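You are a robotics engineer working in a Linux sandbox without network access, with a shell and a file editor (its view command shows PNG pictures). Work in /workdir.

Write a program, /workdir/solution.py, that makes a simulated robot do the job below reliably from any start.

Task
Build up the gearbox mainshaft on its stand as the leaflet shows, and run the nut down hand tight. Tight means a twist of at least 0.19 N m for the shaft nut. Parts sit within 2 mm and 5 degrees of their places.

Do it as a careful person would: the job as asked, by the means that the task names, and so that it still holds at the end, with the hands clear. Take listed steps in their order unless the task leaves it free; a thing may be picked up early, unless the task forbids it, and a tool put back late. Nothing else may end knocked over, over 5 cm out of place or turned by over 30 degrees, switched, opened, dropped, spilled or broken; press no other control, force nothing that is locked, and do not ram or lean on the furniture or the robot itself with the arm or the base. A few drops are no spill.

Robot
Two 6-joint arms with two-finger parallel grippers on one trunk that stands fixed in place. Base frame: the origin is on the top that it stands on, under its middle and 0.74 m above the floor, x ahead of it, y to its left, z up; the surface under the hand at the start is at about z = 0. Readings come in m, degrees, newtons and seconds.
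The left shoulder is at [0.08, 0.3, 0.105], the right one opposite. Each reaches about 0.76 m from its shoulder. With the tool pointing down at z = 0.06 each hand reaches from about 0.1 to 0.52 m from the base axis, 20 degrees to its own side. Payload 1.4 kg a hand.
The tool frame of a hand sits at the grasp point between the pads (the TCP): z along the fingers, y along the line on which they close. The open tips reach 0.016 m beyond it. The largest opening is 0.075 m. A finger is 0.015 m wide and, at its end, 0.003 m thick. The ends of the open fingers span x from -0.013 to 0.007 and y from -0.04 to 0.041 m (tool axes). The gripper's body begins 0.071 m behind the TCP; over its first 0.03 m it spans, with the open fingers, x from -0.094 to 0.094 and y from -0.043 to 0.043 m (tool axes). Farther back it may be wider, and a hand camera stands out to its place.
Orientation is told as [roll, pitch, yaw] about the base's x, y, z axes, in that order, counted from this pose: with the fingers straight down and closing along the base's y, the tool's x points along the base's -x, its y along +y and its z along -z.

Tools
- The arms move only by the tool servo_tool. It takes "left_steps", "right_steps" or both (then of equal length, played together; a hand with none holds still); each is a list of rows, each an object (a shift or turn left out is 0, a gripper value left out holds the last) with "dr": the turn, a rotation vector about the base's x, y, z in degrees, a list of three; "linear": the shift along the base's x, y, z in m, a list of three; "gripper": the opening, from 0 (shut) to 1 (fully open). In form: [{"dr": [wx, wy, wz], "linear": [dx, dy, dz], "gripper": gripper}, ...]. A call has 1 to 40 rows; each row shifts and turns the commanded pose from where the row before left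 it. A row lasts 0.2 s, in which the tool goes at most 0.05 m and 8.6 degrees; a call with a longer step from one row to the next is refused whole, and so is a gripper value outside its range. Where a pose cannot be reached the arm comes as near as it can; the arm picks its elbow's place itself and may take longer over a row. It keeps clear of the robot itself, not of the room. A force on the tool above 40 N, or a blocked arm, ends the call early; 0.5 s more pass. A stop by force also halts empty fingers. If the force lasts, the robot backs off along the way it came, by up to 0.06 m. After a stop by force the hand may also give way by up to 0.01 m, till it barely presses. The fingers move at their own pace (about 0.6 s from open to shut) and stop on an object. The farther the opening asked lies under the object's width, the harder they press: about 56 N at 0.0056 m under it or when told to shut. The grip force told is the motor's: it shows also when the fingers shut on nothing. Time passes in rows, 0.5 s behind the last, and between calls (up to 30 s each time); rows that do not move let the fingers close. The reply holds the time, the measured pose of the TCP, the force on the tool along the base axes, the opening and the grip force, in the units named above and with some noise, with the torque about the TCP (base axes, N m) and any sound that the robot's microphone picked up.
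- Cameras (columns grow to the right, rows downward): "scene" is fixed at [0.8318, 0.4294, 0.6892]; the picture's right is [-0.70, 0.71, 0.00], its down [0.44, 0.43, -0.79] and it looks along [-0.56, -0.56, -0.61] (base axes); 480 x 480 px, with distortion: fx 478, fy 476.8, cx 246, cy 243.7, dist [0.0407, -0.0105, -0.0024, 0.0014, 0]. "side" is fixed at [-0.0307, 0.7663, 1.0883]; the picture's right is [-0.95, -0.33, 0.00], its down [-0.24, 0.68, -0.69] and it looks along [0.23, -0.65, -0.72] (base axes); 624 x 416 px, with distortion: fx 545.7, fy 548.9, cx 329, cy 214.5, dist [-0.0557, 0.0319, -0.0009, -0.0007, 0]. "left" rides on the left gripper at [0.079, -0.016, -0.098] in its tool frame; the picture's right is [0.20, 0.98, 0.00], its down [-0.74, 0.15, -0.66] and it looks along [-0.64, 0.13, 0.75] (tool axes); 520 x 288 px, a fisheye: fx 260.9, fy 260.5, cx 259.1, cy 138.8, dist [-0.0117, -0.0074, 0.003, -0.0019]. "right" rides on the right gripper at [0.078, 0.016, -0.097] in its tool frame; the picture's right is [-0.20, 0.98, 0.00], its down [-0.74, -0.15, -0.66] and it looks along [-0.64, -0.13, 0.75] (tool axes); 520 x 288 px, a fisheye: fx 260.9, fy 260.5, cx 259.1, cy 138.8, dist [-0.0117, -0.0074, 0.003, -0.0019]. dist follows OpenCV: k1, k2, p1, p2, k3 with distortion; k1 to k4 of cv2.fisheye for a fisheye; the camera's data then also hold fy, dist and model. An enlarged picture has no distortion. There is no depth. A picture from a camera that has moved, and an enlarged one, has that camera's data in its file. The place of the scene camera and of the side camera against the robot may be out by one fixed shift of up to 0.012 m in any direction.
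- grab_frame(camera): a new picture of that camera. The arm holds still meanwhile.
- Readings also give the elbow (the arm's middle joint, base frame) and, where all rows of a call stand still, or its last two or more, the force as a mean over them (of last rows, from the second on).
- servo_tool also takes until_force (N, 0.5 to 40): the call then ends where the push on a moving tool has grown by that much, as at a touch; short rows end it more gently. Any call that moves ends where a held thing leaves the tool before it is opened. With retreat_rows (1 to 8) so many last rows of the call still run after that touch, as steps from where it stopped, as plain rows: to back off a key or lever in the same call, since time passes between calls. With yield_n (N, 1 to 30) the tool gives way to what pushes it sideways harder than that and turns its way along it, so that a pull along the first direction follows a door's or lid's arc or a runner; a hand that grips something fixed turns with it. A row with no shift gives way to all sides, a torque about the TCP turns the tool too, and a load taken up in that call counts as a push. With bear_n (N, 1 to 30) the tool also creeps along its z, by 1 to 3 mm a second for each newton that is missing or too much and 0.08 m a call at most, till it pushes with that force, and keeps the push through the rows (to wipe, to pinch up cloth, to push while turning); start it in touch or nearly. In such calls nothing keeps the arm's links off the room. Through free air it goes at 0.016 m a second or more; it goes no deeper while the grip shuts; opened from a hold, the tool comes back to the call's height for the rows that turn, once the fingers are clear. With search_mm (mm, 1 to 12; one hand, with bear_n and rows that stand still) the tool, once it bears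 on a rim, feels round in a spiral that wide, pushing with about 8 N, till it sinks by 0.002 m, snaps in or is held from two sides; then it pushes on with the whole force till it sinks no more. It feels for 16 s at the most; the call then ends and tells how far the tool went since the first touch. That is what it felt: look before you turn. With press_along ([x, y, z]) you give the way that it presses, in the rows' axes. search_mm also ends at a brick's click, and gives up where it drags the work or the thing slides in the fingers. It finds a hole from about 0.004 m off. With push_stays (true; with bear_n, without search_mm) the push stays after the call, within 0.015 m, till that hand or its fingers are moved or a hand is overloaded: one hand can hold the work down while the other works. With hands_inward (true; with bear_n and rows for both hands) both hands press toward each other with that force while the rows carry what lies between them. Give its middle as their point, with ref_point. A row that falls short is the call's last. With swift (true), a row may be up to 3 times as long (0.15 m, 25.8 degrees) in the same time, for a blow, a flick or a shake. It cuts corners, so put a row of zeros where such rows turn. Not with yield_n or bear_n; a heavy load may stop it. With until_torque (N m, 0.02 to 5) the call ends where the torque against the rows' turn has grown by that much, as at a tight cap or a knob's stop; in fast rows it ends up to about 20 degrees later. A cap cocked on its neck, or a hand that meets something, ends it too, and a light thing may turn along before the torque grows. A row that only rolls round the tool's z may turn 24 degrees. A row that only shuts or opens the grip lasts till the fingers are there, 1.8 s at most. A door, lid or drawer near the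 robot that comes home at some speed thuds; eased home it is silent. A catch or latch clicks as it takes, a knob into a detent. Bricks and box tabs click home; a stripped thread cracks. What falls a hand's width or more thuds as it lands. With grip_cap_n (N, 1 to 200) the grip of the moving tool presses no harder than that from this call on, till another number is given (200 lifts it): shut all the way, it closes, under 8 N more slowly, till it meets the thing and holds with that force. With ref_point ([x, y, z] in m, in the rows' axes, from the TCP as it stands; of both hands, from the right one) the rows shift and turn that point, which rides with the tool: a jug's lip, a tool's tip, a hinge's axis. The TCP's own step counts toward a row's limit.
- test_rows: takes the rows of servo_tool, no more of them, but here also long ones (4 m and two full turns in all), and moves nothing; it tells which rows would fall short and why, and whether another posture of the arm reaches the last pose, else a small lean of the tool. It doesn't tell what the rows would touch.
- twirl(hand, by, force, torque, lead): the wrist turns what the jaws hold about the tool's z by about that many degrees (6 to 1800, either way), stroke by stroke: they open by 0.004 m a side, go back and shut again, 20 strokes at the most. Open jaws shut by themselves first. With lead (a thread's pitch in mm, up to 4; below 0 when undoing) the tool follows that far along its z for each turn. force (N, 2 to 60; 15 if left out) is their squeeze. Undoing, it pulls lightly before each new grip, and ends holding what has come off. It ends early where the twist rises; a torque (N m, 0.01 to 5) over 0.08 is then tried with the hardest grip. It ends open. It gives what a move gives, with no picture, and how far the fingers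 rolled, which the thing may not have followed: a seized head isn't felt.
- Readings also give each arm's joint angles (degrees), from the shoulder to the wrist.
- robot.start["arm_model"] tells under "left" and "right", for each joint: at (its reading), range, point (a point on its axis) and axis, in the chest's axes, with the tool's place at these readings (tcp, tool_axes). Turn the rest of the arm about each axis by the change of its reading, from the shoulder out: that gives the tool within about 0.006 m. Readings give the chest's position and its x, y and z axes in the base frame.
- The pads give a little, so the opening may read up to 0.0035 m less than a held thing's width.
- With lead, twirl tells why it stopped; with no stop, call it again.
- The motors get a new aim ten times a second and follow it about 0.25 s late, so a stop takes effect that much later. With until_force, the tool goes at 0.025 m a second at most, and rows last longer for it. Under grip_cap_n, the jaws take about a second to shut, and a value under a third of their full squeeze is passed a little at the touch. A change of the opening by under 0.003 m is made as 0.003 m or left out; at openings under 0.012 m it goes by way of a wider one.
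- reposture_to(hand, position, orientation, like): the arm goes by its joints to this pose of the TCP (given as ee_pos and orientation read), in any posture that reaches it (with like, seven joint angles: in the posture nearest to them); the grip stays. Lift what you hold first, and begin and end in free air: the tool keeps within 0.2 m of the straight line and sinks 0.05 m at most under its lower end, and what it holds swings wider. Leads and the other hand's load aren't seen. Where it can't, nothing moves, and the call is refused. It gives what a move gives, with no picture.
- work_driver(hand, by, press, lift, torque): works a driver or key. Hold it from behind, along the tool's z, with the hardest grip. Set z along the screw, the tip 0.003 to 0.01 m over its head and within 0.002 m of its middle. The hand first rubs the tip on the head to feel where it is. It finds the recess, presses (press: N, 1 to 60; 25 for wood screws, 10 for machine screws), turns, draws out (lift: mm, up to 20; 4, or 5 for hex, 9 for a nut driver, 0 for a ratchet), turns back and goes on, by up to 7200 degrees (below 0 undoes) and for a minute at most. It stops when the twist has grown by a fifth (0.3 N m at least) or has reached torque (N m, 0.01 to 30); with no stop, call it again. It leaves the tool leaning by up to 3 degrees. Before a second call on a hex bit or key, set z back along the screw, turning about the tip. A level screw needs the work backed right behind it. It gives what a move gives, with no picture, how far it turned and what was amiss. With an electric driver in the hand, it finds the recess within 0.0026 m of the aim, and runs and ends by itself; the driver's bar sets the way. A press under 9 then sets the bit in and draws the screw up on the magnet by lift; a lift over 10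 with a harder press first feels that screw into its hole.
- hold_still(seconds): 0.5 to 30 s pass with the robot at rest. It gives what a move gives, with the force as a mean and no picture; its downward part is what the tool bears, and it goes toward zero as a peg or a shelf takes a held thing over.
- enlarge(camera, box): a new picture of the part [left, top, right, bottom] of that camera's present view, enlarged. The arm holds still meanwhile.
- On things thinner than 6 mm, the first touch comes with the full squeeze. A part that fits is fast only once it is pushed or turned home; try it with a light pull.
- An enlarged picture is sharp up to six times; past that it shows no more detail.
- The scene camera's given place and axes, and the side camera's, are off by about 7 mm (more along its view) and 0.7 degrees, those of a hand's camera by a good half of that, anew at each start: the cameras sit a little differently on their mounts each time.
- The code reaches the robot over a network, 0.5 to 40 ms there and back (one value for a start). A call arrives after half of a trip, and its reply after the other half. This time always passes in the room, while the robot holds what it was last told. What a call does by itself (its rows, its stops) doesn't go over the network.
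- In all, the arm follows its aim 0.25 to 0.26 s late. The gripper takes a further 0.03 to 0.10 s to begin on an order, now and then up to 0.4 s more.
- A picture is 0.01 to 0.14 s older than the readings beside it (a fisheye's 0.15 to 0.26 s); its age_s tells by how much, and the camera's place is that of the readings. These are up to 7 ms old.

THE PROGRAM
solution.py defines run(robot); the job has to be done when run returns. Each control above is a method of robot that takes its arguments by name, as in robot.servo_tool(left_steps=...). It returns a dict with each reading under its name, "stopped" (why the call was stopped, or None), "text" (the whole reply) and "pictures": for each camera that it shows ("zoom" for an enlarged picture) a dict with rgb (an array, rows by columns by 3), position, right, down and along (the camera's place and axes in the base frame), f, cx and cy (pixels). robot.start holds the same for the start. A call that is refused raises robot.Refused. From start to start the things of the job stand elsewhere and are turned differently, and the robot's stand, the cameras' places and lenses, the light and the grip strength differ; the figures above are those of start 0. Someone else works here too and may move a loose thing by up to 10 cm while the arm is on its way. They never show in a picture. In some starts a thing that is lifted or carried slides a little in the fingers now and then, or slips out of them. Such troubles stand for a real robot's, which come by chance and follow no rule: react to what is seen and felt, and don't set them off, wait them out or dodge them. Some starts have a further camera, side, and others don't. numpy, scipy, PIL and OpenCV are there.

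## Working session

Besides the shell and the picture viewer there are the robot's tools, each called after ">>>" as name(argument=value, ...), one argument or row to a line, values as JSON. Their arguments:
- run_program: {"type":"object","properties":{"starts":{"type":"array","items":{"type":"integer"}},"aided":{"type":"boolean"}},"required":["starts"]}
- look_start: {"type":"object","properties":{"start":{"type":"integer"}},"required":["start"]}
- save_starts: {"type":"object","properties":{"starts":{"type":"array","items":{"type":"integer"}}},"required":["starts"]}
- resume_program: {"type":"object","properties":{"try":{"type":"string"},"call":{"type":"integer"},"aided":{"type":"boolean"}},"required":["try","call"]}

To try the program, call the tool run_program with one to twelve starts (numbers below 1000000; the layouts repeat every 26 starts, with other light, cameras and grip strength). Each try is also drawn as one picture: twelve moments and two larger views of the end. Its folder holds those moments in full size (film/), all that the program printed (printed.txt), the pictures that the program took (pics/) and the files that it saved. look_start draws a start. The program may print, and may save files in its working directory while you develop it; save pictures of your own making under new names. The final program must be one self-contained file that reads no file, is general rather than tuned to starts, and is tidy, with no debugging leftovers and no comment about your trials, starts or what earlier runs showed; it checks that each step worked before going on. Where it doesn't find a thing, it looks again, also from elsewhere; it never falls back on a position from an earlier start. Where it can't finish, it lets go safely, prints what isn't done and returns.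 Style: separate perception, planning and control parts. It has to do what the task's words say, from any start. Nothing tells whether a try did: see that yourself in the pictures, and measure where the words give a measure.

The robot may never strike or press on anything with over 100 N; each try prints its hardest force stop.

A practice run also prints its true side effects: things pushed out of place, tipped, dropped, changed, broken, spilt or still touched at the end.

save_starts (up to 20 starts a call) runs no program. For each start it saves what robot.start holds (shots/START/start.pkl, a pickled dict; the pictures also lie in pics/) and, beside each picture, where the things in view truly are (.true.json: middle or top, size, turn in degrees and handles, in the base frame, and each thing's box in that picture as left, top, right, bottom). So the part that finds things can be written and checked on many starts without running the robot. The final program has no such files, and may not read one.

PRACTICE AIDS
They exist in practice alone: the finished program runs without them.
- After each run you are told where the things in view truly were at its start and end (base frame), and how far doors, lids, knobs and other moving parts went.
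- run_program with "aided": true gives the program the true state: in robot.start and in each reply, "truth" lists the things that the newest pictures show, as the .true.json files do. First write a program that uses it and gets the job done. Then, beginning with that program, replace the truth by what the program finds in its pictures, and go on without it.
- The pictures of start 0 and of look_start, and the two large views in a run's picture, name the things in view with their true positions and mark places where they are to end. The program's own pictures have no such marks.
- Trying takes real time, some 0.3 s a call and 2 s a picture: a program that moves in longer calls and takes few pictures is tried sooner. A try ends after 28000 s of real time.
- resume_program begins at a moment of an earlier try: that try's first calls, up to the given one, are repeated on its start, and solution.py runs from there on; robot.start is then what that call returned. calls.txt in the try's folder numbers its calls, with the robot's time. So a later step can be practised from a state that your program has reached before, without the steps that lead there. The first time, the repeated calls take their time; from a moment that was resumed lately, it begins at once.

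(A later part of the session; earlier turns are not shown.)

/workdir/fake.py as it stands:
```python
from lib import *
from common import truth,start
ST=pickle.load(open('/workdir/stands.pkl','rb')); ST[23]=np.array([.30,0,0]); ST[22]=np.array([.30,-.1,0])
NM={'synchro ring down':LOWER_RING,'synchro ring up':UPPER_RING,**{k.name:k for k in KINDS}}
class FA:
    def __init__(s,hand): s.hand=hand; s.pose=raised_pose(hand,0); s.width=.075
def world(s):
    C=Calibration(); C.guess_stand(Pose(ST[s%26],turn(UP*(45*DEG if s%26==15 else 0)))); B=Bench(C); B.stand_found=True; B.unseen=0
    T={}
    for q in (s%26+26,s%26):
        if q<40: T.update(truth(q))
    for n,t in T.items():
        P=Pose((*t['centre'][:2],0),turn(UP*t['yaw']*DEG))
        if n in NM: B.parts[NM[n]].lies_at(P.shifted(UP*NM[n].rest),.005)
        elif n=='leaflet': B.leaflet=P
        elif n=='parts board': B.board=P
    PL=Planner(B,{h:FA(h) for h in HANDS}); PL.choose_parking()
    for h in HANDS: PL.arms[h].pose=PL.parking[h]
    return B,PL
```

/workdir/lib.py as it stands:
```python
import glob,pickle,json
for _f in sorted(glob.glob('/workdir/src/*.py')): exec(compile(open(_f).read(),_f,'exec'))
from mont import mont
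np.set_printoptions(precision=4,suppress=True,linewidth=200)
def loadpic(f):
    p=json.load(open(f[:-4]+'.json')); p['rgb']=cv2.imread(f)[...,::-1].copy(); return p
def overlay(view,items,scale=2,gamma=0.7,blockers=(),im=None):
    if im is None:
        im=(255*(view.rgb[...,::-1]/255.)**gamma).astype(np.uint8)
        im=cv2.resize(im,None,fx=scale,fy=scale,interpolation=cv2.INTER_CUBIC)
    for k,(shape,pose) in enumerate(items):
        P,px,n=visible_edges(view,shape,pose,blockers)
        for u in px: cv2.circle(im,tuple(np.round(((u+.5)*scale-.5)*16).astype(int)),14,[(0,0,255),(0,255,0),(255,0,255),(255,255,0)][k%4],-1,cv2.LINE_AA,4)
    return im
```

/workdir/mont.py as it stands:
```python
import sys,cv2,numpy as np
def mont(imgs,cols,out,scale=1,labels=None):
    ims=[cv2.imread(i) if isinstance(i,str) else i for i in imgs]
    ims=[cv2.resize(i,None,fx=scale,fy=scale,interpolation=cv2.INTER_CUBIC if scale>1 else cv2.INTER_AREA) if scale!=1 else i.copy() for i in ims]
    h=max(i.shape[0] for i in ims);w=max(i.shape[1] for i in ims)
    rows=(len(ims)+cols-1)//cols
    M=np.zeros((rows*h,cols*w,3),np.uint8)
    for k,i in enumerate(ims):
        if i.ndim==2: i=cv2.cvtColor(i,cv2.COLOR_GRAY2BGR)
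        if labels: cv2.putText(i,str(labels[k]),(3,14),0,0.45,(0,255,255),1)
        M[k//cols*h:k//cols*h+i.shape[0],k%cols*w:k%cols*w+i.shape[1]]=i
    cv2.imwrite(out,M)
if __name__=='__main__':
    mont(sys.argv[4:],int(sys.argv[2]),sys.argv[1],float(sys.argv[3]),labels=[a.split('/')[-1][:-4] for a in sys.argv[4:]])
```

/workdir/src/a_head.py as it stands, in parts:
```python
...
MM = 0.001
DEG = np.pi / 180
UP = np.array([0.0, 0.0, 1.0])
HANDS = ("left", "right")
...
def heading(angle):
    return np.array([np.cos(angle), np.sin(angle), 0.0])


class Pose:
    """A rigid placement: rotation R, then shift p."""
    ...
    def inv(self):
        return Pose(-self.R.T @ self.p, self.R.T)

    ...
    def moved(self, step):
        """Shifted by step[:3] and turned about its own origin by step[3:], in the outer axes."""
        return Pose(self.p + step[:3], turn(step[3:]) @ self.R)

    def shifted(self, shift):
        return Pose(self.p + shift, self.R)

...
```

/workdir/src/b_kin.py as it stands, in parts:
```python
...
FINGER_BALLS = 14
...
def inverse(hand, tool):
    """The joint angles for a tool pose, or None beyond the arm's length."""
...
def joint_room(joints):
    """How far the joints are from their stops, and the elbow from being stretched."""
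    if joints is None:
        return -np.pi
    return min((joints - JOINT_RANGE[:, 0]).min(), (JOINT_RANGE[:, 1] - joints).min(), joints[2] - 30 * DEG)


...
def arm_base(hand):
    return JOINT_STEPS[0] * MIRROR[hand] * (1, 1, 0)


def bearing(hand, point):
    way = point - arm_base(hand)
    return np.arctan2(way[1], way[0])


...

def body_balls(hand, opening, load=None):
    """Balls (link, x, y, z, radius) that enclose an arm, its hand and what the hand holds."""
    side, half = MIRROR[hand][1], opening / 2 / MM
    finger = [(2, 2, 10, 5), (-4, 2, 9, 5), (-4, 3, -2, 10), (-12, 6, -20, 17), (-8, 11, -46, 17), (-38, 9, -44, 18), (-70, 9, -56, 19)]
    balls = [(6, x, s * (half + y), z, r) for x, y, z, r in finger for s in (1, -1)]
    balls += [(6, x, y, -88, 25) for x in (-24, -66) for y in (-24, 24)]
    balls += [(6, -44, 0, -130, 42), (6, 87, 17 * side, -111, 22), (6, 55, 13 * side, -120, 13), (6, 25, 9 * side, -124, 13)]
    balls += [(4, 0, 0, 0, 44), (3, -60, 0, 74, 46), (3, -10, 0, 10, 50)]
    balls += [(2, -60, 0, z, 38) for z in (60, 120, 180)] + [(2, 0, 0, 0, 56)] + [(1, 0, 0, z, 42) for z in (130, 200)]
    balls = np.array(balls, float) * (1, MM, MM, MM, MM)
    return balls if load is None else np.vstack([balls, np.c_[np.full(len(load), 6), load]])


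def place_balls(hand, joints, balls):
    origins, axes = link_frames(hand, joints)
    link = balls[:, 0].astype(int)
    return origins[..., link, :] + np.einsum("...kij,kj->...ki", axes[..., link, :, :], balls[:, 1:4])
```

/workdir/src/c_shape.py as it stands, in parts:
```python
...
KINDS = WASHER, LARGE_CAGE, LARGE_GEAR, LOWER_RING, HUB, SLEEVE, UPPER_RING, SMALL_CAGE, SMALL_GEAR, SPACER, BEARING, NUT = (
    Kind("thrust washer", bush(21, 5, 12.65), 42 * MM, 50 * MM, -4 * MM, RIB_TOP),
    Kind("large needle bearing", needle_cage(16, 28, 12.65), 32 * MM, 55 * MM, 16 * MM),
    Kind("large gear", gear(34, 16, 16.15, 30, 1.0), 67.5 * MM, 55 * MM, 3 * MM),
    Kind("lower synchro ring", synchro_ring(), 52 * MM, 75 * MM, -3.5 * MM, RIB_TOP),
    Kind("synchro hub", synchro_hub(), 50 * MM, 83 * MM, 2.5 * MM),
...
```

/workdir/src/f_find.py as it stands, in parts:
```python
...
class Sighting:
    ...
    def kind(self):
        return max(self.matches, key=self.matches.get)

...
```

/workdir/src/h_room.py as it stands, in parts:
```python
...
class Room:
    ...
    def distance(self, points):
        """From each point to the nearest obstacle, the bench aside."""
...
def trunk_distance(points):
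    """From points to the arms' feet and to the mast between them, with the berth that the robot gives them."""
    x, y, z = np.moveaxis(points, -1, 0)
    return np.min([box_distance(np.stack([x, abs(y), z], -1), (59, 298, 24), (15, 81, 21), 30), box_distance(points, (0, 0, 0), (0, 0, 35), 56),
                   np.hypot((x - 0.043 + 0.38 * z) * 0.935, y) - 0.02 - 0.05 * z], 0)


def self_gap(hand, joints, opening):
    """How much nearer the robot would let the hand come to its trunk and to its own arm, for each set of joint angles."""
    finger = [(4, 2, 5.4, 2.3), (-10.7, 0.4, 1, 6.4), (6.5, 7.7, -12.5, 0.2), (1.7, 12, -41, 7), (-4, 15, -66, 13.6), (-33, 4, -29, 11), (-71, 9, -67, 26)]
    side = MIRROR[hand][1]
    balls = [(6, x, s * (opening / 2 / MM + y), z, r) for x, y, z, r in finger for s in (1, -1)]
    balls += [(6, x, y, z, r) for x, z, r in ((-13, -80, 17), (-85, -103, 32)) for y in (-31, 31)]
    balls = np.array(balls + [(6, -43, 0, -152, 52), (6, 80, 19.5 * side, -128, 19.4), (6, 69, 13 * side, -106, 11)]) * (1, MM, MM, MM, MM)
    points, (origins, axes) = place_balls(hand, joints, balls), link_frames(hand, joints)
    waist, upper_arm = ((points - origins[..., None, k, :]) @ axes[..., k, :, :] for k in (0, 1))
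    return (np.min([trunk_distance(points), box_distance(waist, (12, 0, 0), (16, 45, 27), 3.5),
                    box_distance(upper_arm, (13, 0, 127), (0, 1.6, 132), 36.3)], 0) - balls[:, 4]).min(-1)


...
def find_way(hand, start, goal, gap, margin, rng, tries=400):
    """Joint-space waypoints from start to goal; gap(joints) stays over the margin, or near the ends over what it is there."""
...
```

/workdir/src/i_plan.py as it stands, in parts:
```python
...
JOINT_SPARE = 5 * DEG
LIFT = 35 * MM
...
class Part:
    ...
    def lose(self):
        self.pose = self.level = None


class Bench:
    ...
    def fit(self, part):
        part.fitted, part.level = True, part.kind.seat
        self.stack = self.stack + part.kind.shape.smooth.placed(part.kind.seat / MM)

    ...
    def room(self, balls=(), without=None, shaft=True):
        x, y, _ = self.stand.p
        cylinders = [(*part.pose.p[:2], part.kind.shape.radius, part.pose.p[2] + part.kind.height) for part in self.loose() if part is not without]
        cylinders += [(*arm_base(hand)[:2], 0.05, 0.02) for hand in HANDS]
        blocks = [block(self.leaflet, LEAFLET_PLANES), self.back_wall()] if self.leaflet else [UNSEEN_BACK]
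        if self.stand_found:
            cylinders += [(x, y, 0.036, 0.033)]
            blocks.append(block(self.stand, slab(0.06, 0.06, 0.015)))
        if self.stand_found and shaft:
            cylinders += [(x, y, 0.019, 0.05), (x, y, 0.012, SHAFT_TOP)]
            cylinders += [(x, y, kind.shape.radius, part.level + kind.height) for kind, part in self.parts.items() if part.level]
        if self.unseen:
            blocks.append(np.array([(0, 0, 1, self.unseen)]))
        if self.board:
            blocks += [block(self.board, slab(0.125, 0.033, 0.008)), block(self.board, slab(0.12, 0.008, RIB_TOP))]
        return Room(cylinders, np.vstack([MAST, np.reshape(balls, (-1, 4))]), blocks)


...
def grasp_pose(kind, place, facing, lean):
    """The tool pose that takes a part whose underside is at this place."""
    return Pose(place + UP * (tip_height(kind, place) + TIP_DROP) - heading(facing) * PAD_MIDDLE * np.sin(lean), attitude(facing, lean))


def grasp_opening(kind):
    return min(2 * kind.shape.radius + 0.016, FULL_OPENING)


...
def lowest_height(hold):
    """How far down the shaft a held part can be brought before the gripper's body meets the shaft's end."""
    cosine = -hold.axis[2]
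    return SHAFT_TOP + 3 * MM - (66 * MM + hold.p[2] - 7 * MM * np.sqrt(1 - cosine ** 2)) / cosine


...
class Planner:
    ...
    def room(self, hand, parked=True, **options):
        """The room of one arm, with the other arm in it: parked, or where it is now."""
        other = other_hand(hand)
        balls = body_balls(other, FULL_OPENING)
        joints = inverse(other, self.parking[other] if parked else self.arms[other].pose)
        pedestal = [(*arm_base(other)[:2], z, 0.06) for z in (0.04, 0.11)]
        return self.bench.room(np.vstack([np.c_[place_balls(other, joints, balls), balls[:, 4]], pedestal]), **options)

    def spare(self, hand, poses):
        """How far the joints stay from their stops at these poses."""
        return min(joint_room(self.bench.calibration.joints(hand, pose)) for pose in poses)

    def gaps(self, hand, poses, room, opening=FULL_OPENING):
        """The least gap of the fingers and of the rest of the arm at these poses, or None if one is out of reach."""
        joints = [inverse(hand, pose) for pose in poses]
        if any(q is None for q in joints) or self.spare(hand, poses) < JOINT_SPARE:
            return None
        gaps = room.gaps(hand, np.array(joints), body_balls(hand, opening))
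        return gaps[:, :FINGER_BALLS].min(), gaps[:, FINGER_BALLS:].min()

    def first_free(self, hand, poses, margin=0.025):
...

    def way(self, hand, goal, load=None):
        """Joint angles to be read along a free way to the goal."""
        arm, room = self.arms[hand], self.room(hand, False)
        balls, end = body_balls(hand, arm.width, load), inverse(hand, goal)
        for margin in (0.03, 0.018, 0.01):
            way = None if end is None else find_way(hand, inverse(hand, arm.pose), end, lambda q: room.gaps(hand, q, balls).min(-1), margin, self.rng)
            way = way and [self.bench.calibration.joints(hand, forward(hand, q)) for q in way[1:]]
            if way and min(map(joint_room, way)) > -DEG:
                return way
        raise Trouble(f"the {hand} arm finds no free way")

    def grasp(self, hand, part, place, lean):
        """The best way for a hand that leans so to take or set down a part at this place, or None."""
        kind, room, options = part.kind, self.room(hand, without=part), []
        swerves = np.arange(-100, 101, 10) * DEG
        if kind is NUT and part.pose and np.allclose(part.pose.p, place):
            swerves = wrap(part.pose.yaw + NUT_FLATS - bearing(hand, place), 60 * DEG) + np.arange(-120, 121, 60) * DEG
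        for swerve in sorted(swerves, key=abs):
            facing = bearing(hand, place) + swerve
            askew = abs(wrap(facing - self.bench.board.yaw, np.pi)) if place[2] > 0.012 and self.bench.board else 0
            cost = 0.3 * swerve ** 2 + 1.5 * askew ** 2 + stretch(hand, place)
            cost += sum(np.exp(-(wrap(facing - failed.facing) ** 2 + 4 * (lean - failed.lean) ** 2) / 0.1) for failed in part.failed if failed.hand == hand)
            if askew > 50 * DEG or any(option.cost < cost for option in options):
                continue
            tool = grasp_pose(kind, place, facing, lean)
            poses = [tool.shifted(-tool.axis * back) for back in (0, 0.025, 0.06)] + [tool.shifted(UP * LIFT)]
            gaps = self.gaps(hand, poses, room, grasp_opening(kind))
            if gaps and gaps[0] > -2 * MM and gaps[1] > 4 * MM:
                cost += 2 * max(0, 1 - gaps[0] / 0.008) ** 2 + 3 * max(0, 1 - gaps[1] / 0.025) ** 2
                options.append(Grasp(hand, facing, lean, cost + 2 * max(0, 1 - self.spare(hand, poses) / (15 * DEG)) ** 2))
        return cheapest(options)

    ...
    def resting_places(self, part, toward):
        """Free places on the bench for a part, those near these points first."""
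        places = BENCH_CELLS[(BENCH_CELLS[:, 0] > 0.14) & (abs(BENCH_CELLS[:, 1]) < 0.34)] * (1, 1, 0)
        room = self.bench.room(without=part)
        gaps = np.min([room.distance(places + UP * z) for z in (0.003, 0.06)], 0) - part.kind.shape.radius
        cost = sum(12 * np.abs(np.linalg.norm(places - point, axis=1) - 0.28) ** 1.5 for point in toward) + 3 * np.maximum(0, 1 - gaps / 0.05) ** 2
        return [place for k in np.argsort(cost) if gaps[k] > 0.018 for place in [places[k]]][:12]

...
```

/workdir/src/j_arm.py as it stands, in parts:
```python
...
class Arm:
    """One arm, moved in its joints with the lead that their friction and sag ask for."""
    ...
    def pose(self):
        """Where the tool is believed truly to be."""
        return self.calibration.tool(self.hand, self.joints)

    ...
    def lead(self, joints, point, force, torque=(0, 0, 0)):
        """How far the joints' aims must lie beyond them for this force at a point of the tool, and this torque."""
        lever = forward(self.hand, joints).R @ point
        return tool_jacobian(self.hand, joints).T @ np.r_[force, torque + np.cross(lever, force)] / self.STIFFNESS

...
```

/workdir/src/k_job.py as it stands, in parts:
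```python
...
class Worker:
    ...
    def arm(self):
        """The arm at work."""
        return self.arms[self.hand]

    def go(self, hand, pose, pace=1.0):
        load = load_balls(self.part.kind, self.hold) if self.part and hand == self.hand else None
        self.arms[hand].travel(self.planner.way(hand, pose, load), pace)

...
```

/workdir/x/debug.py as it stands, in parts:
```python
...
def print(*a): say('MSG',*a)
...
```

```bash
cd /workdir && python3 - <<'E'
def sub(p,a,b):
    s=open(p).read(); assert s.count(a)>=1,(p,a); open(p,'w').write(s.replace(a,b))
sub('src/h_room.py',"np.hypot((x - 0.043 + 0.38 * z) * 0.935, y) - 0.02 - 0.05 * z], 0)","np.hypot((x - 0.043 + 0.395 * z) * 0.93, y) - 0.021], 0)")
sub('src/h_room.py',"def self_gap(hand, joints, opening):","def self_gap(hand, joints, opening, load=()):")
sub('src/h_room.py',"""    points, (origins, axes) = place_balls""","""    balls = np.vstack([balls] + [(6, *ball) for ball in load])
    points, (origins, axes) = place_balls""")
sub('src/b_kin.py',"def body_balls(hand, opening, load=None):","def body_balls(hand, opening, load=()):")
sub('src/b_kin.py',"""    balls = np.array(balls, float) * (1, MM, MM, MM, MM)
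    return balls if load is None else np.vstack([balls, np.c_[np.full(len(load), 6), load]])
""","""    return np.vstack([np.array(balls, float) * (1, MM, MM, MM, MM)] + [(6, *ball) for ball in load])
""")
sub('src/k_job.py',"hand == self.hand else None","hand == self.hand else ()")
p='src/i_plan.py'
sub(p,"""        cylinders += [(*arm_base(hand)[:2], 0.05, 0.02) for hand in HANDS]
""","")
sub(p,"""        pedestal = [(*arm_base(other)[:2], z, 0.06) for z in (0.04, 0.11)]
        return self.bench.room(np.vstack([np.c_[place_balls(other, joints, balls), balls[:, 4]], pedestal]), **options)""","""        shoulder = (*arm_base(other)[:2], 0.115, 0.06)
        return self.bench.room(np.vstack([np.c_[place_balls(other, joints, balls), balls[:, 4]], shoulder]), **options)""")
sub(p,"""        \"\"\"The least gap of the fingers and of the rest of the arm at these poses, or None if one is out of reach.\"\"\"
        joints = [inverse(hand, pose) for pose in poses]
        if any(q is None for q in joints) or self.spare(hand, poses) < JOINT_SPARE:
            return None
        gaps = room.gaps(hand, np.array(joints), body_balls(hand, opening))
        return gaps[:, :FINGER_BALLS].min(), gaps[:, FINGER_BALLS:].min()
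""","""        \"\"\"The least gaps of the fingers, of the rest of the arm, and to the robot itself at these poses; None if one is out of reach.\"\"\"
        true, read = [inverse(hand, pose) for pose in poses], [self.bench.calibration.joints(hand, pose) for pose in poses]
        if any(q is None for q in true) or min(map(joint_room, read)) < JOINT_SPARE:
            return None
        gaps = room.gaps(hand, np.array(true), body_balls(hand, opening))
        return gaps[:, :FINGER_BALLS].min(), gaps[:, FINGER_BALLS:].min(), self_gap(hand, np.array(true + read), opening).min()
""")
sub(p,"def way(self, hand, goal, load=None):","def way(self, hand, goal, load=()):")
sub(p,"""        for margin in (0.03, 0.018, 0.01):
            way = None if end is None else find_way(hand, inverse(hand, arm.pose), end, lambda q: room.gaps(hand, q, balls).min(-1), margin, self.rng)
""","""
        def gap(joints):
            return np.minimum(room.gaps(hand, joints, balls).min(-1), self_gap(hand, joints, arm.width, load))

        for margin in (0.03, 0.018, 0.01):
            way = None if end is None else find_way(hand, inverse(hand, arm.pose), end, gap, margin, self.rng)
""")
sub(p,"""            if gaps and gaps[0] > -2 * MM and gaps[1] > 4 * MM:
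                cost += 2 * max(0, 1 - gaps[0] / 0.008) ** 2 + 3 * max(0, 1 - gaps[1] / 0.025) ** 2
""","""            if gaps and gaps[0] > -2 * MM and gaps[1] > 4 * MM and gaps[2] > 2 * MM:
                cost += 2 * max(0, 1 - gaps[0] / 0.008) ** 2 + 3 * max(0, 1 - gaps[1] / 0.025) ** 2 + 12 * max(0, 1 - gaps[2] / 0.018) ** 2
""")
sub(p,"""        gaps = np.min([room.distance(places + UP * z) for z in (0.003, 0.06)], 0) - part.kind.shape.radius""","""        gaps = np.min([trunk_distance(places)] + [room.distance(places + UP * z) for z in (0.003, 0.06)], 0) - part.kind.shape.radius""")
E
cat > t38.py <<'E'
from fake import *
for s,k in ((0,BEARING),(5,SMALL_CAGE),(8,LARGE_CAGE),(9,NUT),(13,SMALL_CAGE),(20,SMALL_CAGE),(22,HUB),(9,BEARING),(2,SPACER),(7,SPACER)):
    B,P=world(s)
    for q in KINDS[:KINDS.index(k)]: B.parts[q].lose(); B.fit(B.parts[q])
    part=B.parts[k]; p=part.pose.p; print('==',s,k.name,p[:2],[round(np.linalg.norm(p-arm_base(h)),3) for h in HANDS])
    for h in HANDS:
        room=P.room(h,without=part); res=[]
        for lean in np.arange(-40,55,5):
            for sw in np.arange(-130,131,10):
                tool=grasp_pose(k,p,bearing(h,p)+sw*DEG,lean*DEG); poses=[tool.shifted(-tool.axis*b) for b in (0,.025,.06)]+[tool.shifted(UP*LIFT)]
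                J=[inverse(h,t) for t in poses]
                if any(q is None for q in J): continue
                sp=P.spare(h,poses); g=room.gaps(h,np.array(J),body_balls(h,grasp_opening(k))); sg=self_gap(h,np.array(J),grasp_opening(k))
                res.append((min(2*(sp/DEG-2),(g[:,:14].min()+.002)/MM*3,(g[:,14:].min()-.004)/MM,sg.min()/MM),lean,sw,round(sp/DEG),round(g[:,:14].min()/MM),round(g[:,14:].min()/MM),sg.min()/MM,sg.argmin()))
        res.sort(reverse=True)
        if res and res[0][0]>-5: print(h,*[tuple(int(x) for x in r[1:]) for r in res[:5]])
E
python3 t38.py
```

```text
== 0 ball bearing [ 0.167 -0.312] [np.float64(0.621), np.float64(0.108)]
right (-15, -40, 13, 16, 58, 20, 3) (-20, -40, 11, 16, 54, 24, 3) (-20, -50, 12, 16, 54, 16, 3) (-10, -40, 14, 16, 61, 16, 3) (-25, -50, 10, 16, 46, 20, 3)
== 5 small needle bearing [ 0.158 -0.273] [np.float64(0.581), np.float64(0.102)]
left (45, -40, 25, 1, 13, 27, 0) (50, -30, 43, 3, 9, 26, 0) (50, -40, 35, 8, 9, 28, 0) (45, -50, 10, 5, 6, 29, 0) (50, -20, 49, -1, 4, 20, 0)
right (-15, -40, 11, 24, 50, 17, 3) (-20, -50, 10, 21, 47, 15, 3) (-20, -40, 9, 21, 47, 21, 3) (-10, -40, 12, 24, 48, 13, 3) (-20, -30, 9, 21, 32, 13, 0)
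== 8 large needle bearing [ 0.133 -0.353] [np.float64(0.657), np.float64(0.09)]
right (-30, -20, 4, 30, 51, 4, 0) (-30, -30, 5, 30, 51, 2, 0) (-35, -30, 3, 30, 42, 2, 0) (-25, -20, 6, 30, 59, 1, 0) (-25, -30, 6, 30, 59, 1, 0)
== 9 shaft nut [0.163 0.313] [np.float64(0.104), np.float64(0.622)]
left (-15, 40, 11, 21, 66, 18, 3) (-20, 40, 10, 21, 59, 22, 3) (-20, 50, 10, 21, 59, 15, 3) (-25, 50, 9, 21, 50, 19, 3) (-20, 30, 10, 21, 59, 14, 0)
== 13 small needle bearing [ 0.159 -0.312] [np.float64(0.62), np.float64(0.1)]
right (-15, -40, 10, 24, 63, 15, 3) (-20, -40, 9, 24, 61, 19, 3) (-20, -50, 10, 24, 61, 13, 3) (-25, -50, 8, 24, 53, 17, 3) (-20, -30, 9, 24, 53, 12, 0)
== 20 small needle bearing [ 0.135 -0.259] [np.float64(0.564), np.float64(0.085)]
left (-35, 120, 8, 20, 14, 13, 0) (50, -40, 42, 1, 9, 5, 0) (-30, 120, 8, 24, 9, 12, 0) (45, -50, 23, -2, 2, 6, 0) (50, -50, 31, 6, -2, 7, 0)
right (-25, -40, 8, 20, 42, 10, 3) (-30, -40, 6, 13, 33, 12, 3) (-30, -50, 7, 10, 33, 7, 3) (-30, -30, 6, 16, 33, 7, 0) (-35, -50, 6, 2, 24, 9, 3)
== 22 synchro hub [ 0.173 -0.281] [np.float64(0.592), np.float64(0.115)]
left (45, -30, 30, 0, 14, 28, 0) (40, -40, 7, -1, 5, 29, 0) (45, -20, 36, -3, 14, 22, 0) (50, -20, 45, 1, 2, 21, 0) (50, -30, 40, 6, 2, 29, 0)
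right (-10, -40, 14, 16, 47, 23, 3) (-15, -40, 13, 11, 41, 27, 3) (-15, -50, 13, 10, 37, 19, 3) (-5, -40, 15, 16, 53, 19, 3) (-20, -40, 12, 5, 35, 29, 0)
== 9 ball bearing [ 0.119 -0.406] [np.float64(0.708), np.float64(0.121)]
right (-35, 60, 8, 16, 28, 11, 0) (-30, 60, 10, 16, 37, 11, 0) (-25, 60, 11, 16, 46, 10, 0) (-20, 60, 13, 16, 54, 10, 0) (-15, 60, 14, 16, 62, 10, 0)
== 2 spacer [ 0.129 -0.231] [np.float64(0.535), np.float64(0.098)]
left (40, -60, 19, 9, 11, 0, 0) (35, -60, 12, 1, 15, -4, 0) (40, -50, 32, 12, 11, -4, 0) (50, -40, 50, 18, 1, -4, 0) (45, -40, 48, 14, 14, -4, 0)
right (-25, -70, 11, 6, 13, 0, 3) (-30, -70, 10, -2, 18, 3, 3) (-40, 10, 3, -1, 4, 0, 0) (-35, 10, 5, -1, 13, -1, 0) (0, -40, 14, 16, 15, -1, 1)
== 7 spacer [ 0.101 -0.182] [np.float64(0.484), np.float64(0.125)]
left (-30, 120, 10, 7, 22, 10, 0) (-25, 120, 9, 13, 19, 10, 0) (-35, 120, 11, 6, 14, 10, 0) (35, -40, 47, 16, 22, 9, 0) (40, -50, 44, 17, 18, 9, 0)
right (-20, -20, 11, 16, 38, 17, 0) (-15, -20, 13, 16, 46, 14, 0) (-25, -20, 9, 13, 30, 17, 0) (-25, -30, 9, 13, 21, 12, 0) (-20, -30, 11, 16, 31, 12, 0)
```

```bash
cd /workdir && cat > t38.py <<'E'
from fake import *
for s,k in ((8,LARGE_CAGE),(20,SMALL_CAGE),(9,BEARING),(2,SPACER),(7,SPACER)):
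    B,P=world(s)
    for q in KINDS[:KINDS.index(k)]: B.parts[q].lose(); B.fit(B.parts[q])
    part=B.parts[k]; p=part.pose.p; print('==',s,k.name,p[:2])
    for h in HANDS:
      for op,rolls in ((.016,[0]),(.008,[0]),(.008,[-10,10])):
        room=P.room(h,without=part); res=[]; o=2*k.shape.radius+op
        for lean,sw,roll in itertools.product(np.arange(-45,55,5),np.arange(-120,121,5),rolls):
                f=bearing(h,p)+sw*DEG
                tool=grasp_pose(k,p,f,lean*DEG); tool=tool.moved(np.r_[0,0,0,heading(f)*roll*DEG]); poses=[tool.shifted(-tool.axis*b) for b in (0,.03,.06)]
                J=[inverse(h,t) for t in poses]
                if min(map(joint_room,J))<2*DEG: continue
                sp=min(map(joint_room,J)); g=room.gaps(h,np.array(J),body_balls(h,o)); sg=self_gap(h,np.array(J),o)
                res.append((min(2*(sp/DEG-2),(g[:,:14].min()+.004)/MM*3,(g[:,14:].min()-.004)/MM,sg.min()/MM),lean,sw,roll,round(sp/DEG),round(g[:,:14].min()/MM),round(g[:,14:].min()/MM),sg.min()/MM))
        res.sort(reverse=True)
        if res and res[0][0]>-5: print(h,op,*[tuple(int(x) for x in r[1:]) for r in res[:3]])
E
python3 t38.py
```

```text
== 8 large needle bearing [ 0.133 -0.353]
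right 0.016 (-30, -20, 0, 5, 30, 51, 4) (-30, -25, 0, 5, 30, 51, 3) (-25, -25, 0, 6, 30, 59, 2)
right 0.008 (-30, -30, 0, 5, 30, 51, 5) (-30, -25, 0, 5, 30, 51, 6) (-25, -25, 0, 6, 30, 59, 5)
right 0.008 (-20, 55, 10, 6, 26, 61, 9) (-20, 60, 10, 6, 26, 61, 8) (-20, -15, -10, 7, 26, 63, 8)
== 20 small needle bearing [ 0.135 -0.259]
left 0.016 (-35, 120, 0, 8, 20, 14, 13) (50, -40, 0, 48, 1, 9, 5) (50, -45, 0, 43, 4, 9, 6)
left 0.008 (-35, 120, 0, 8, 23, 14, 15) (50, -40, 0, 48, 2, 9, 8) (50, -35, 0, 51, -1, 9, 8)
left 0.008 (50, -20, -10, 55, 2, 12, 8) (50, -40, -10, 37, 6, 12, 10) (50, -25, -10, 51, 3, 12, 8)
right 0.016 (-25, -50, 0, 8, 18, 41, 13) (-25, -45, 0, 8, 19, 41, 15) (-25, -40, 0, 8, 20, 42, 12)
right 0.008 (-25, -50, 0, 8, 18, 41, 14) (-20, -45, 0, 9, 24, 50, 12) (-25, -45, 0, 8, 19, 41, 15)
right 0.008 (-15, -25, -10, 9, 21, 45, 13) (-15, -30, -10, 9, 21, 49, 16) (-15, -35, -10, 9, 21, 49, 14)
== 9 ball bearing [ 0.119 -0.406]
right 0.016 (-5, 55, 0, 16, 16, 76, 12) (-35, 60, 0, 8, 16, 28, 11) (-30, 60, 0, 10, 16, 37, 11)
right 0.008 (-5, 55, 0, 16, 16, 76, 12) (-35, 60, 0, 8, 16, 28, 11) (-30, 60, 0, 10, 16, 37, 11)
right 0.008 (-15, 45, 10, 11, 11, 57, 17) (-10, 45, 10, 12, 11, 64, 17) (-5, 45, 10, 13, 11, 71, 17)
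== 2 spacer [ 0.129 -0.231]
left 0.016 (40, -65, 0, 12, 6, 11, 1) (40, -60, 0, 23, 9, 11, 0) (35, -65, 0, 4, -2, 13, -2)
left 0.008 (40, -65, 0, 12, 5, 11, 3) (40, -60, 0, 23, 8, 11, 1) (40, -55, 0, 31, 11, 11, 0)
left 0.008 (10, 75, -10, 4, 3, 8, 8) (10, 70, -10, 3, 2, 10, 6) (40, -50, -10, 14, 7, 13, 0)
right 0.016 (-25, -70, 0, 11, 6, 13, 7) (-30, -75, 0, 11, -2, 22, 7) (-30, -70, 0, 10, -2, 18, 9)
right 0.008 (-25, -70, 0, 11, 6, 13, 9) (-30, -80, 0, 11, -2, 22, 6) (-30, -75, 0, 11, -2, 22, 9)
right 0.008 (-5, -30, -10, 13, 12, 21, 13) (-30, -65, 10, 11, 3, 24, 12) (-25, -65, 10, 12, 11, 26, 12)
== 7 spacer [ 0.101 -0.182]
left 0.016 (40, -45, 0, 49, 17, 15, 11) (-30, 120, 0, 10, 7, 22, 10) (-25, 120, 0, 9, 13, 19, 10)
left 0.008 (-35, 120, 0, 11, 7, 14, 9) (-30, 120, 0, 10, 9, 22, 9) (40, -45, 0, 49, 17, 15, 9)
left 0.008 (-35, 120, -10, 11, 7, 15, 9) (40, -45, -10, 36, 13, 20, 9) (-30, 120, -10, 10, 8, 20, 9)
right 0.016 (-20, -20, 0, 11, 16, 38, 17) (-20, -15, 0, 11, 16, 38, 15) (-15, -20, 0, 13, 16, 46, 14)
right 0.008 (-20, -20, 0, 11, 16, 38, 15) (-15, -20, 0, 13, 16, 46, 14) (-20, -15, 0, 11, 16, 38, 14)
right 0.008 (-20, -20, -10, 10, 12, 33, 15) (-15, -20, -10, 12, 12, 40, 14) (-10, -20, -10, 14, 12, 48, 14)
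```

```bash
cd /workdir && cat > t43.py <<'E'
from lib import *
class A: hand='right'; STIFFNESS=Arm.STIFFNESS
for kind,st in ((LARGE_CAGE,(.3,-.2)),(SMALL_CAGE,(.3,-.2)),(BEARING,(.3,-.2)),(LARGE_CAGE,(.3,-.1))):
  print(kind.name,st)
  for lean in (5,10,15,20,25,30,35):
    row=[]
    for sw in (0,15,30,45,60,75,-15,-30,-45,-60,-75):
        p=np.array([*st,kind.seat]); t=grasp_pose(kind,p,bearing('right',p)+sw*DEG,lean*DEG); q=inverse('right',t); hold=t.inv@Pose(p)
        F=0
        while F<45:
            a=q+Arm.lead(A,q,hold.p,-UP*(F+1+4))
            if self_gap('right',a,kind.width)<4*MM or joint_room(a)<1*DEG: break
            F+=1
        row.append('%2d/%2d'%(F,joint_room(inverse('right',t.shifted(UP*(.175-kind.seat))))/DEG))
    print(lean,'low %.0f'%(lowest_height(hold)/MM),*row)
E
python3 t43.py; grep "bear\|press" runs/025_start5/trace.txt | sed -n 1,9p | cut -c1-150; for s in 1 4 7; do grep "bear \|press \|mount" runs/025_start$s/trace.txt | awk '/mount/{k=$NF; if($(NF-1)=="needle"||$(NF-1)=="ball") {printf "\n%s %s: ",$(NF-2),$(NF-1); f=1} else f=0} f&&/bear /{gsub(/\[ */,"");printf "%s:%s ",$4,$7}'; done
```

```text
large needle bearing (0.3, -0.2)
5 low 65 45/-2 45/-2 45/-2 45/-3 45/-4 45/-5 45/-2 45/-2 45/-3 45/-4 45/-5
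10 low 64 45/ 2 45/ 2 45/ 1 45/ 0 45/-2 45/-4 45/ 2 45/ 1 45/ 0 45/-2 45/-4
15 low 63 45/ 7 45/ 7 45/ 5 45/ 3 45/ 0 45/-3 45/ 7 45/ 5 45/ 3 45/ 0 45/-3
20 low 62 45/12 43/11 45/ 9 45/ 6 45/ 1 45/-3 45/11 45/ 9 45/ 6 45/ 1 45/-3
25 low 59 29/17 28/16 45/13 45/ 9 45/ 3 45/-3 45/16 45/13 45/ 9 45/ 3 45/-3
30 low 56 18/22 18/21 36/17 45/12 45/ 4 45/-4 37/21 45/17 45/12 45/ 4 45/-4
35 low 51 10/27 10/26 25/21 45/14 45/ 5 45/-4 25/26 45/21 45/14 45/ 5 45/-4
small needle bearing (0.3, -0.2)
5 low 71 45/ 0 45/-1 45/-1 45/-2 45/-2 45/-3 45/-1 45/-1 45/-2 45/-2 45/-3
10 low 70 45/ 4 45/ 3 45/ 2 45/ 1 45/ 0 45/-3 45/ 3 45/ 2 45/ 1 45/ 0 45/-3
15 low 69 45/ 9 45/ 8 45/ 6 45/ 4 45/ 1 45/-2 45/ 8 45/ 6 45/ 4 45/ 1 45/-2
20 low 68 45/13 45/13 45/11 45/ 7 45/ 3 45/-2 45/13 45/11 45/ 7 45/ 3 45/-2
25 low 65 43/18 41/17 45/15 45/10 45/ 4 45/-2 45/17 45/15 45/10 45/ 4 45/-2
30 low 62 29/23 29/22 45/19 45/13 45/ 5 45/-2 45/22 45/19 45/13 45/ 5 45/-2
35 low 57 19/28 19/27 40/23 45/16 45/ 6 45/-3 37/27 45/23 45/16 45/ 6 45/-3
ball bearing (0.3, -0.2)
5 low 78 45/ 0 45/ 0 45/ 0 45/ 0 45/-1 45/-2 45/ 0 45/ 0 45/ 0 45/-1 45/-2
10 low 78 45/ 5 45/ 5 45/ 4 45/ 3 45/ 1 45/-1 45/ 5 45/ 4 45/ 3 45/ 1 45/-1
15 low 77 45/10 45/10 45/ 8 45/ 6 45/ 2 45/ 0 45/10 45/ 8 45/ 6 45/ 2 45/ 0
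20 low 75 45/15 45/14 45/12 45/ 9 45/ 4 45/ 0 45/14 45/12 45/ 9 45/ 4 45/ 0
25 low 73 45/20 45/19 45/16 45/12 45/ 6 45/ 0 45/19 45/16 45/12 45/ 6 45/ 0
30 low 69 41/25 41/24 45/20 45/15 45/ 7 45/ 0 45/24 45/20 45/15 45/ 7 45/ 0
35 low 65 30/30 29/29 45/24 45/17 45/ 8 45/-1 45/29 45/24 45/17 45/ 8 45/-1
large needle bearing (0.3, -0.1)
5 low 65 45/-5 45/-5 45/-5 45/-5 45/-6 45/-7 45/-5 45/-5 45/-5 45/-6 45/-7
10 low 64 45/ 1 45/ 0 45/ 0 45/-1 45/-3 45/-6 45/ 0 45/ 0 45/-1 45/-3 45/-6
15 low 63 45/ 7 45/ 6 45/ 5 45/ 2 45/-1 45/-5 45/ 6 45/ 5 45/ 2 45/-1 45/-5
20 low 62 45/13 45/12 45/10 45/ 6 45/ 1 45/-4 45/12 45/10 45/ 6 45/ 1 45/-4
25 low 59 45/19 45/18 45/15 45/10 45/ 3 45/-3 45/18 45/15 45/10 45/ 3 45/-3
30 low 56 42/25 42/24 45/20 45/14 45/ 5 45/-3 45/24 45/20 45/14 45/ 5 45/-3
35 low 51 30/31 30/29 45/25 45/17 45/ 7 45/-3 45/29 45/25 45/17 45/ 7 45/-3
   99s #79 note thrust washer[119.2  80.6  16. ] large needle bearing[ 282.9 -339.9    0. ] large gear[352.3 -26.5   0. ] lower synchro ring[112.9  -5
  150s #129 >mount =========== large needle bearing
  156s #134 loose_part large needle bearing 0.54 [ 279.6 -340.6    0.8] off [-3.2 -0.7  0.8] tilt 0.3
  158s #137 loose_part large needle bearing 0.48 [ 279.8 -340.4    0.4] off [0.2 0.2 0.4] tilt 0.2
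  196s #177 bear 8N [-1.7 -0.8 -0.6] mm [0.2 0.1 0. ] deg F[-1.2 -1.9 13.1] T[-0.04, 0.07, -0.01] w30.9
  197s #179 bear 13N [-2.6 -1.4 -3.3] mm [-0.1  0.4  0. ] deg F[-1.7 -0.8 16.7] T[0.02, 0.04, -0.01] w30.9
  198s #181 bear 13N [-2.7 -1.5 -1.8] mm [-0.   0.2  0.1] deg F[-1.8 -0.5 17.5] T[-0.03, 0.07, 0.01] w30.9
  200s #183 bear 18N [-5.3 -2.7 -5.3] mm [-0.3  0.7  0.1] deg F[-1.3 -0.6 19.7] T[-0.03, -0.02, 0.02] w30.9
  201s #185 bear 18N [-5.1 -2.7 -4.8] mm [-0.3  0.5  0.1] deg F[-2.  -2.1 19.6] T[-0.03, -0.03, 0.05] w30.9

large needle: 8N:-2.1] 13N:-2.2] 18N:-8.4] 18N:-9.5] 18N:-4.5] 18N:-1.7] 23N:-2.3] 28N:-3.4] 28N:-0.7] 31N:-2.3] 31N:-0.1] 0N:9.2] 0N:0.4] 
small needle: 8N:-2.5] 13N:-2. 18N:-4.4] 18N:-5.3] 18N:-5.1] 18N:-5.7] 18N:-4.3] 18N:-4.9] 18N:-4.2] 18N:-1.6] 23N:-7.4] 23N:-3.7] 23N:-2. 28N:-0.5] 31N:-0.2] 0N:8.5] 0N:1.3] 
=========== ball: 8N:-4.7] 8N:-0.3] 13N:-1.8] 18N:-1.9] 23N:-3.1] 23N:-1.4] 28N:-2.2] 31N:-0. 0N:8.2] 0N:1.3] 
large needle: 8N:-1.6] 13N:-6.5] 13N:-3.6] 13N:-3.4] 13N:-2.5] 18N:-5.8] 18N:-4.1] 18N:-0.9] 23N:-1.1] 28N:-0.8] 31N:-0.5] 0N:8.5] 0N:0.3] 
small needle: 8N:-2.3] 13N:-2.6] 18N:-6.6] 18N:-8.2] 18N:-2.3] 23N:-16.6] 23N:-10.6] 23N:-3.5] 23N:-0. 28N:-0.9] 31N:-0.4] 0N:8. 0N:0.4] 
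=========== ball: 8N:-3.6] 8N:-2. 13N:-2. 18N:-1.4] 23N:-4. 23N:-0.9] 28N:-0.8] 31N:-0.4] 0N:7.5] 0N:1.2] 
large needle: 8N:-1.4] 13N:-2.8] 18N:-5.1] 18N:-5.8] 18N:-6.1] 18N:-5.7] 18N:-1.3] 23N:-0.9] 28N:-0.5] 31N:-2.3] 31N:-0.1] 0N:8.4] 0N:0.8] 
small needle: 8N:-2.7] 13N:-2.9] 18N:-5.8] 18N:-6.9] 18N:-6.1] 18N:-5.8] 18N:-6.2] 18N:-7.2] 18N:-4.9] 18N:-2. 23N:-0.9] 28N:-1.2] 31N:-0.4] 0N:7.6] 0N:0.7] 
=========== ball: 8N:-4.1] 8N:-0.2] 13N:-2.9] 18N:-3.4] 18N:-2.1] 23N:-2.8] 28N:-1.9] 31N:-0.4] 0N:8.1] 0N:1. 
```

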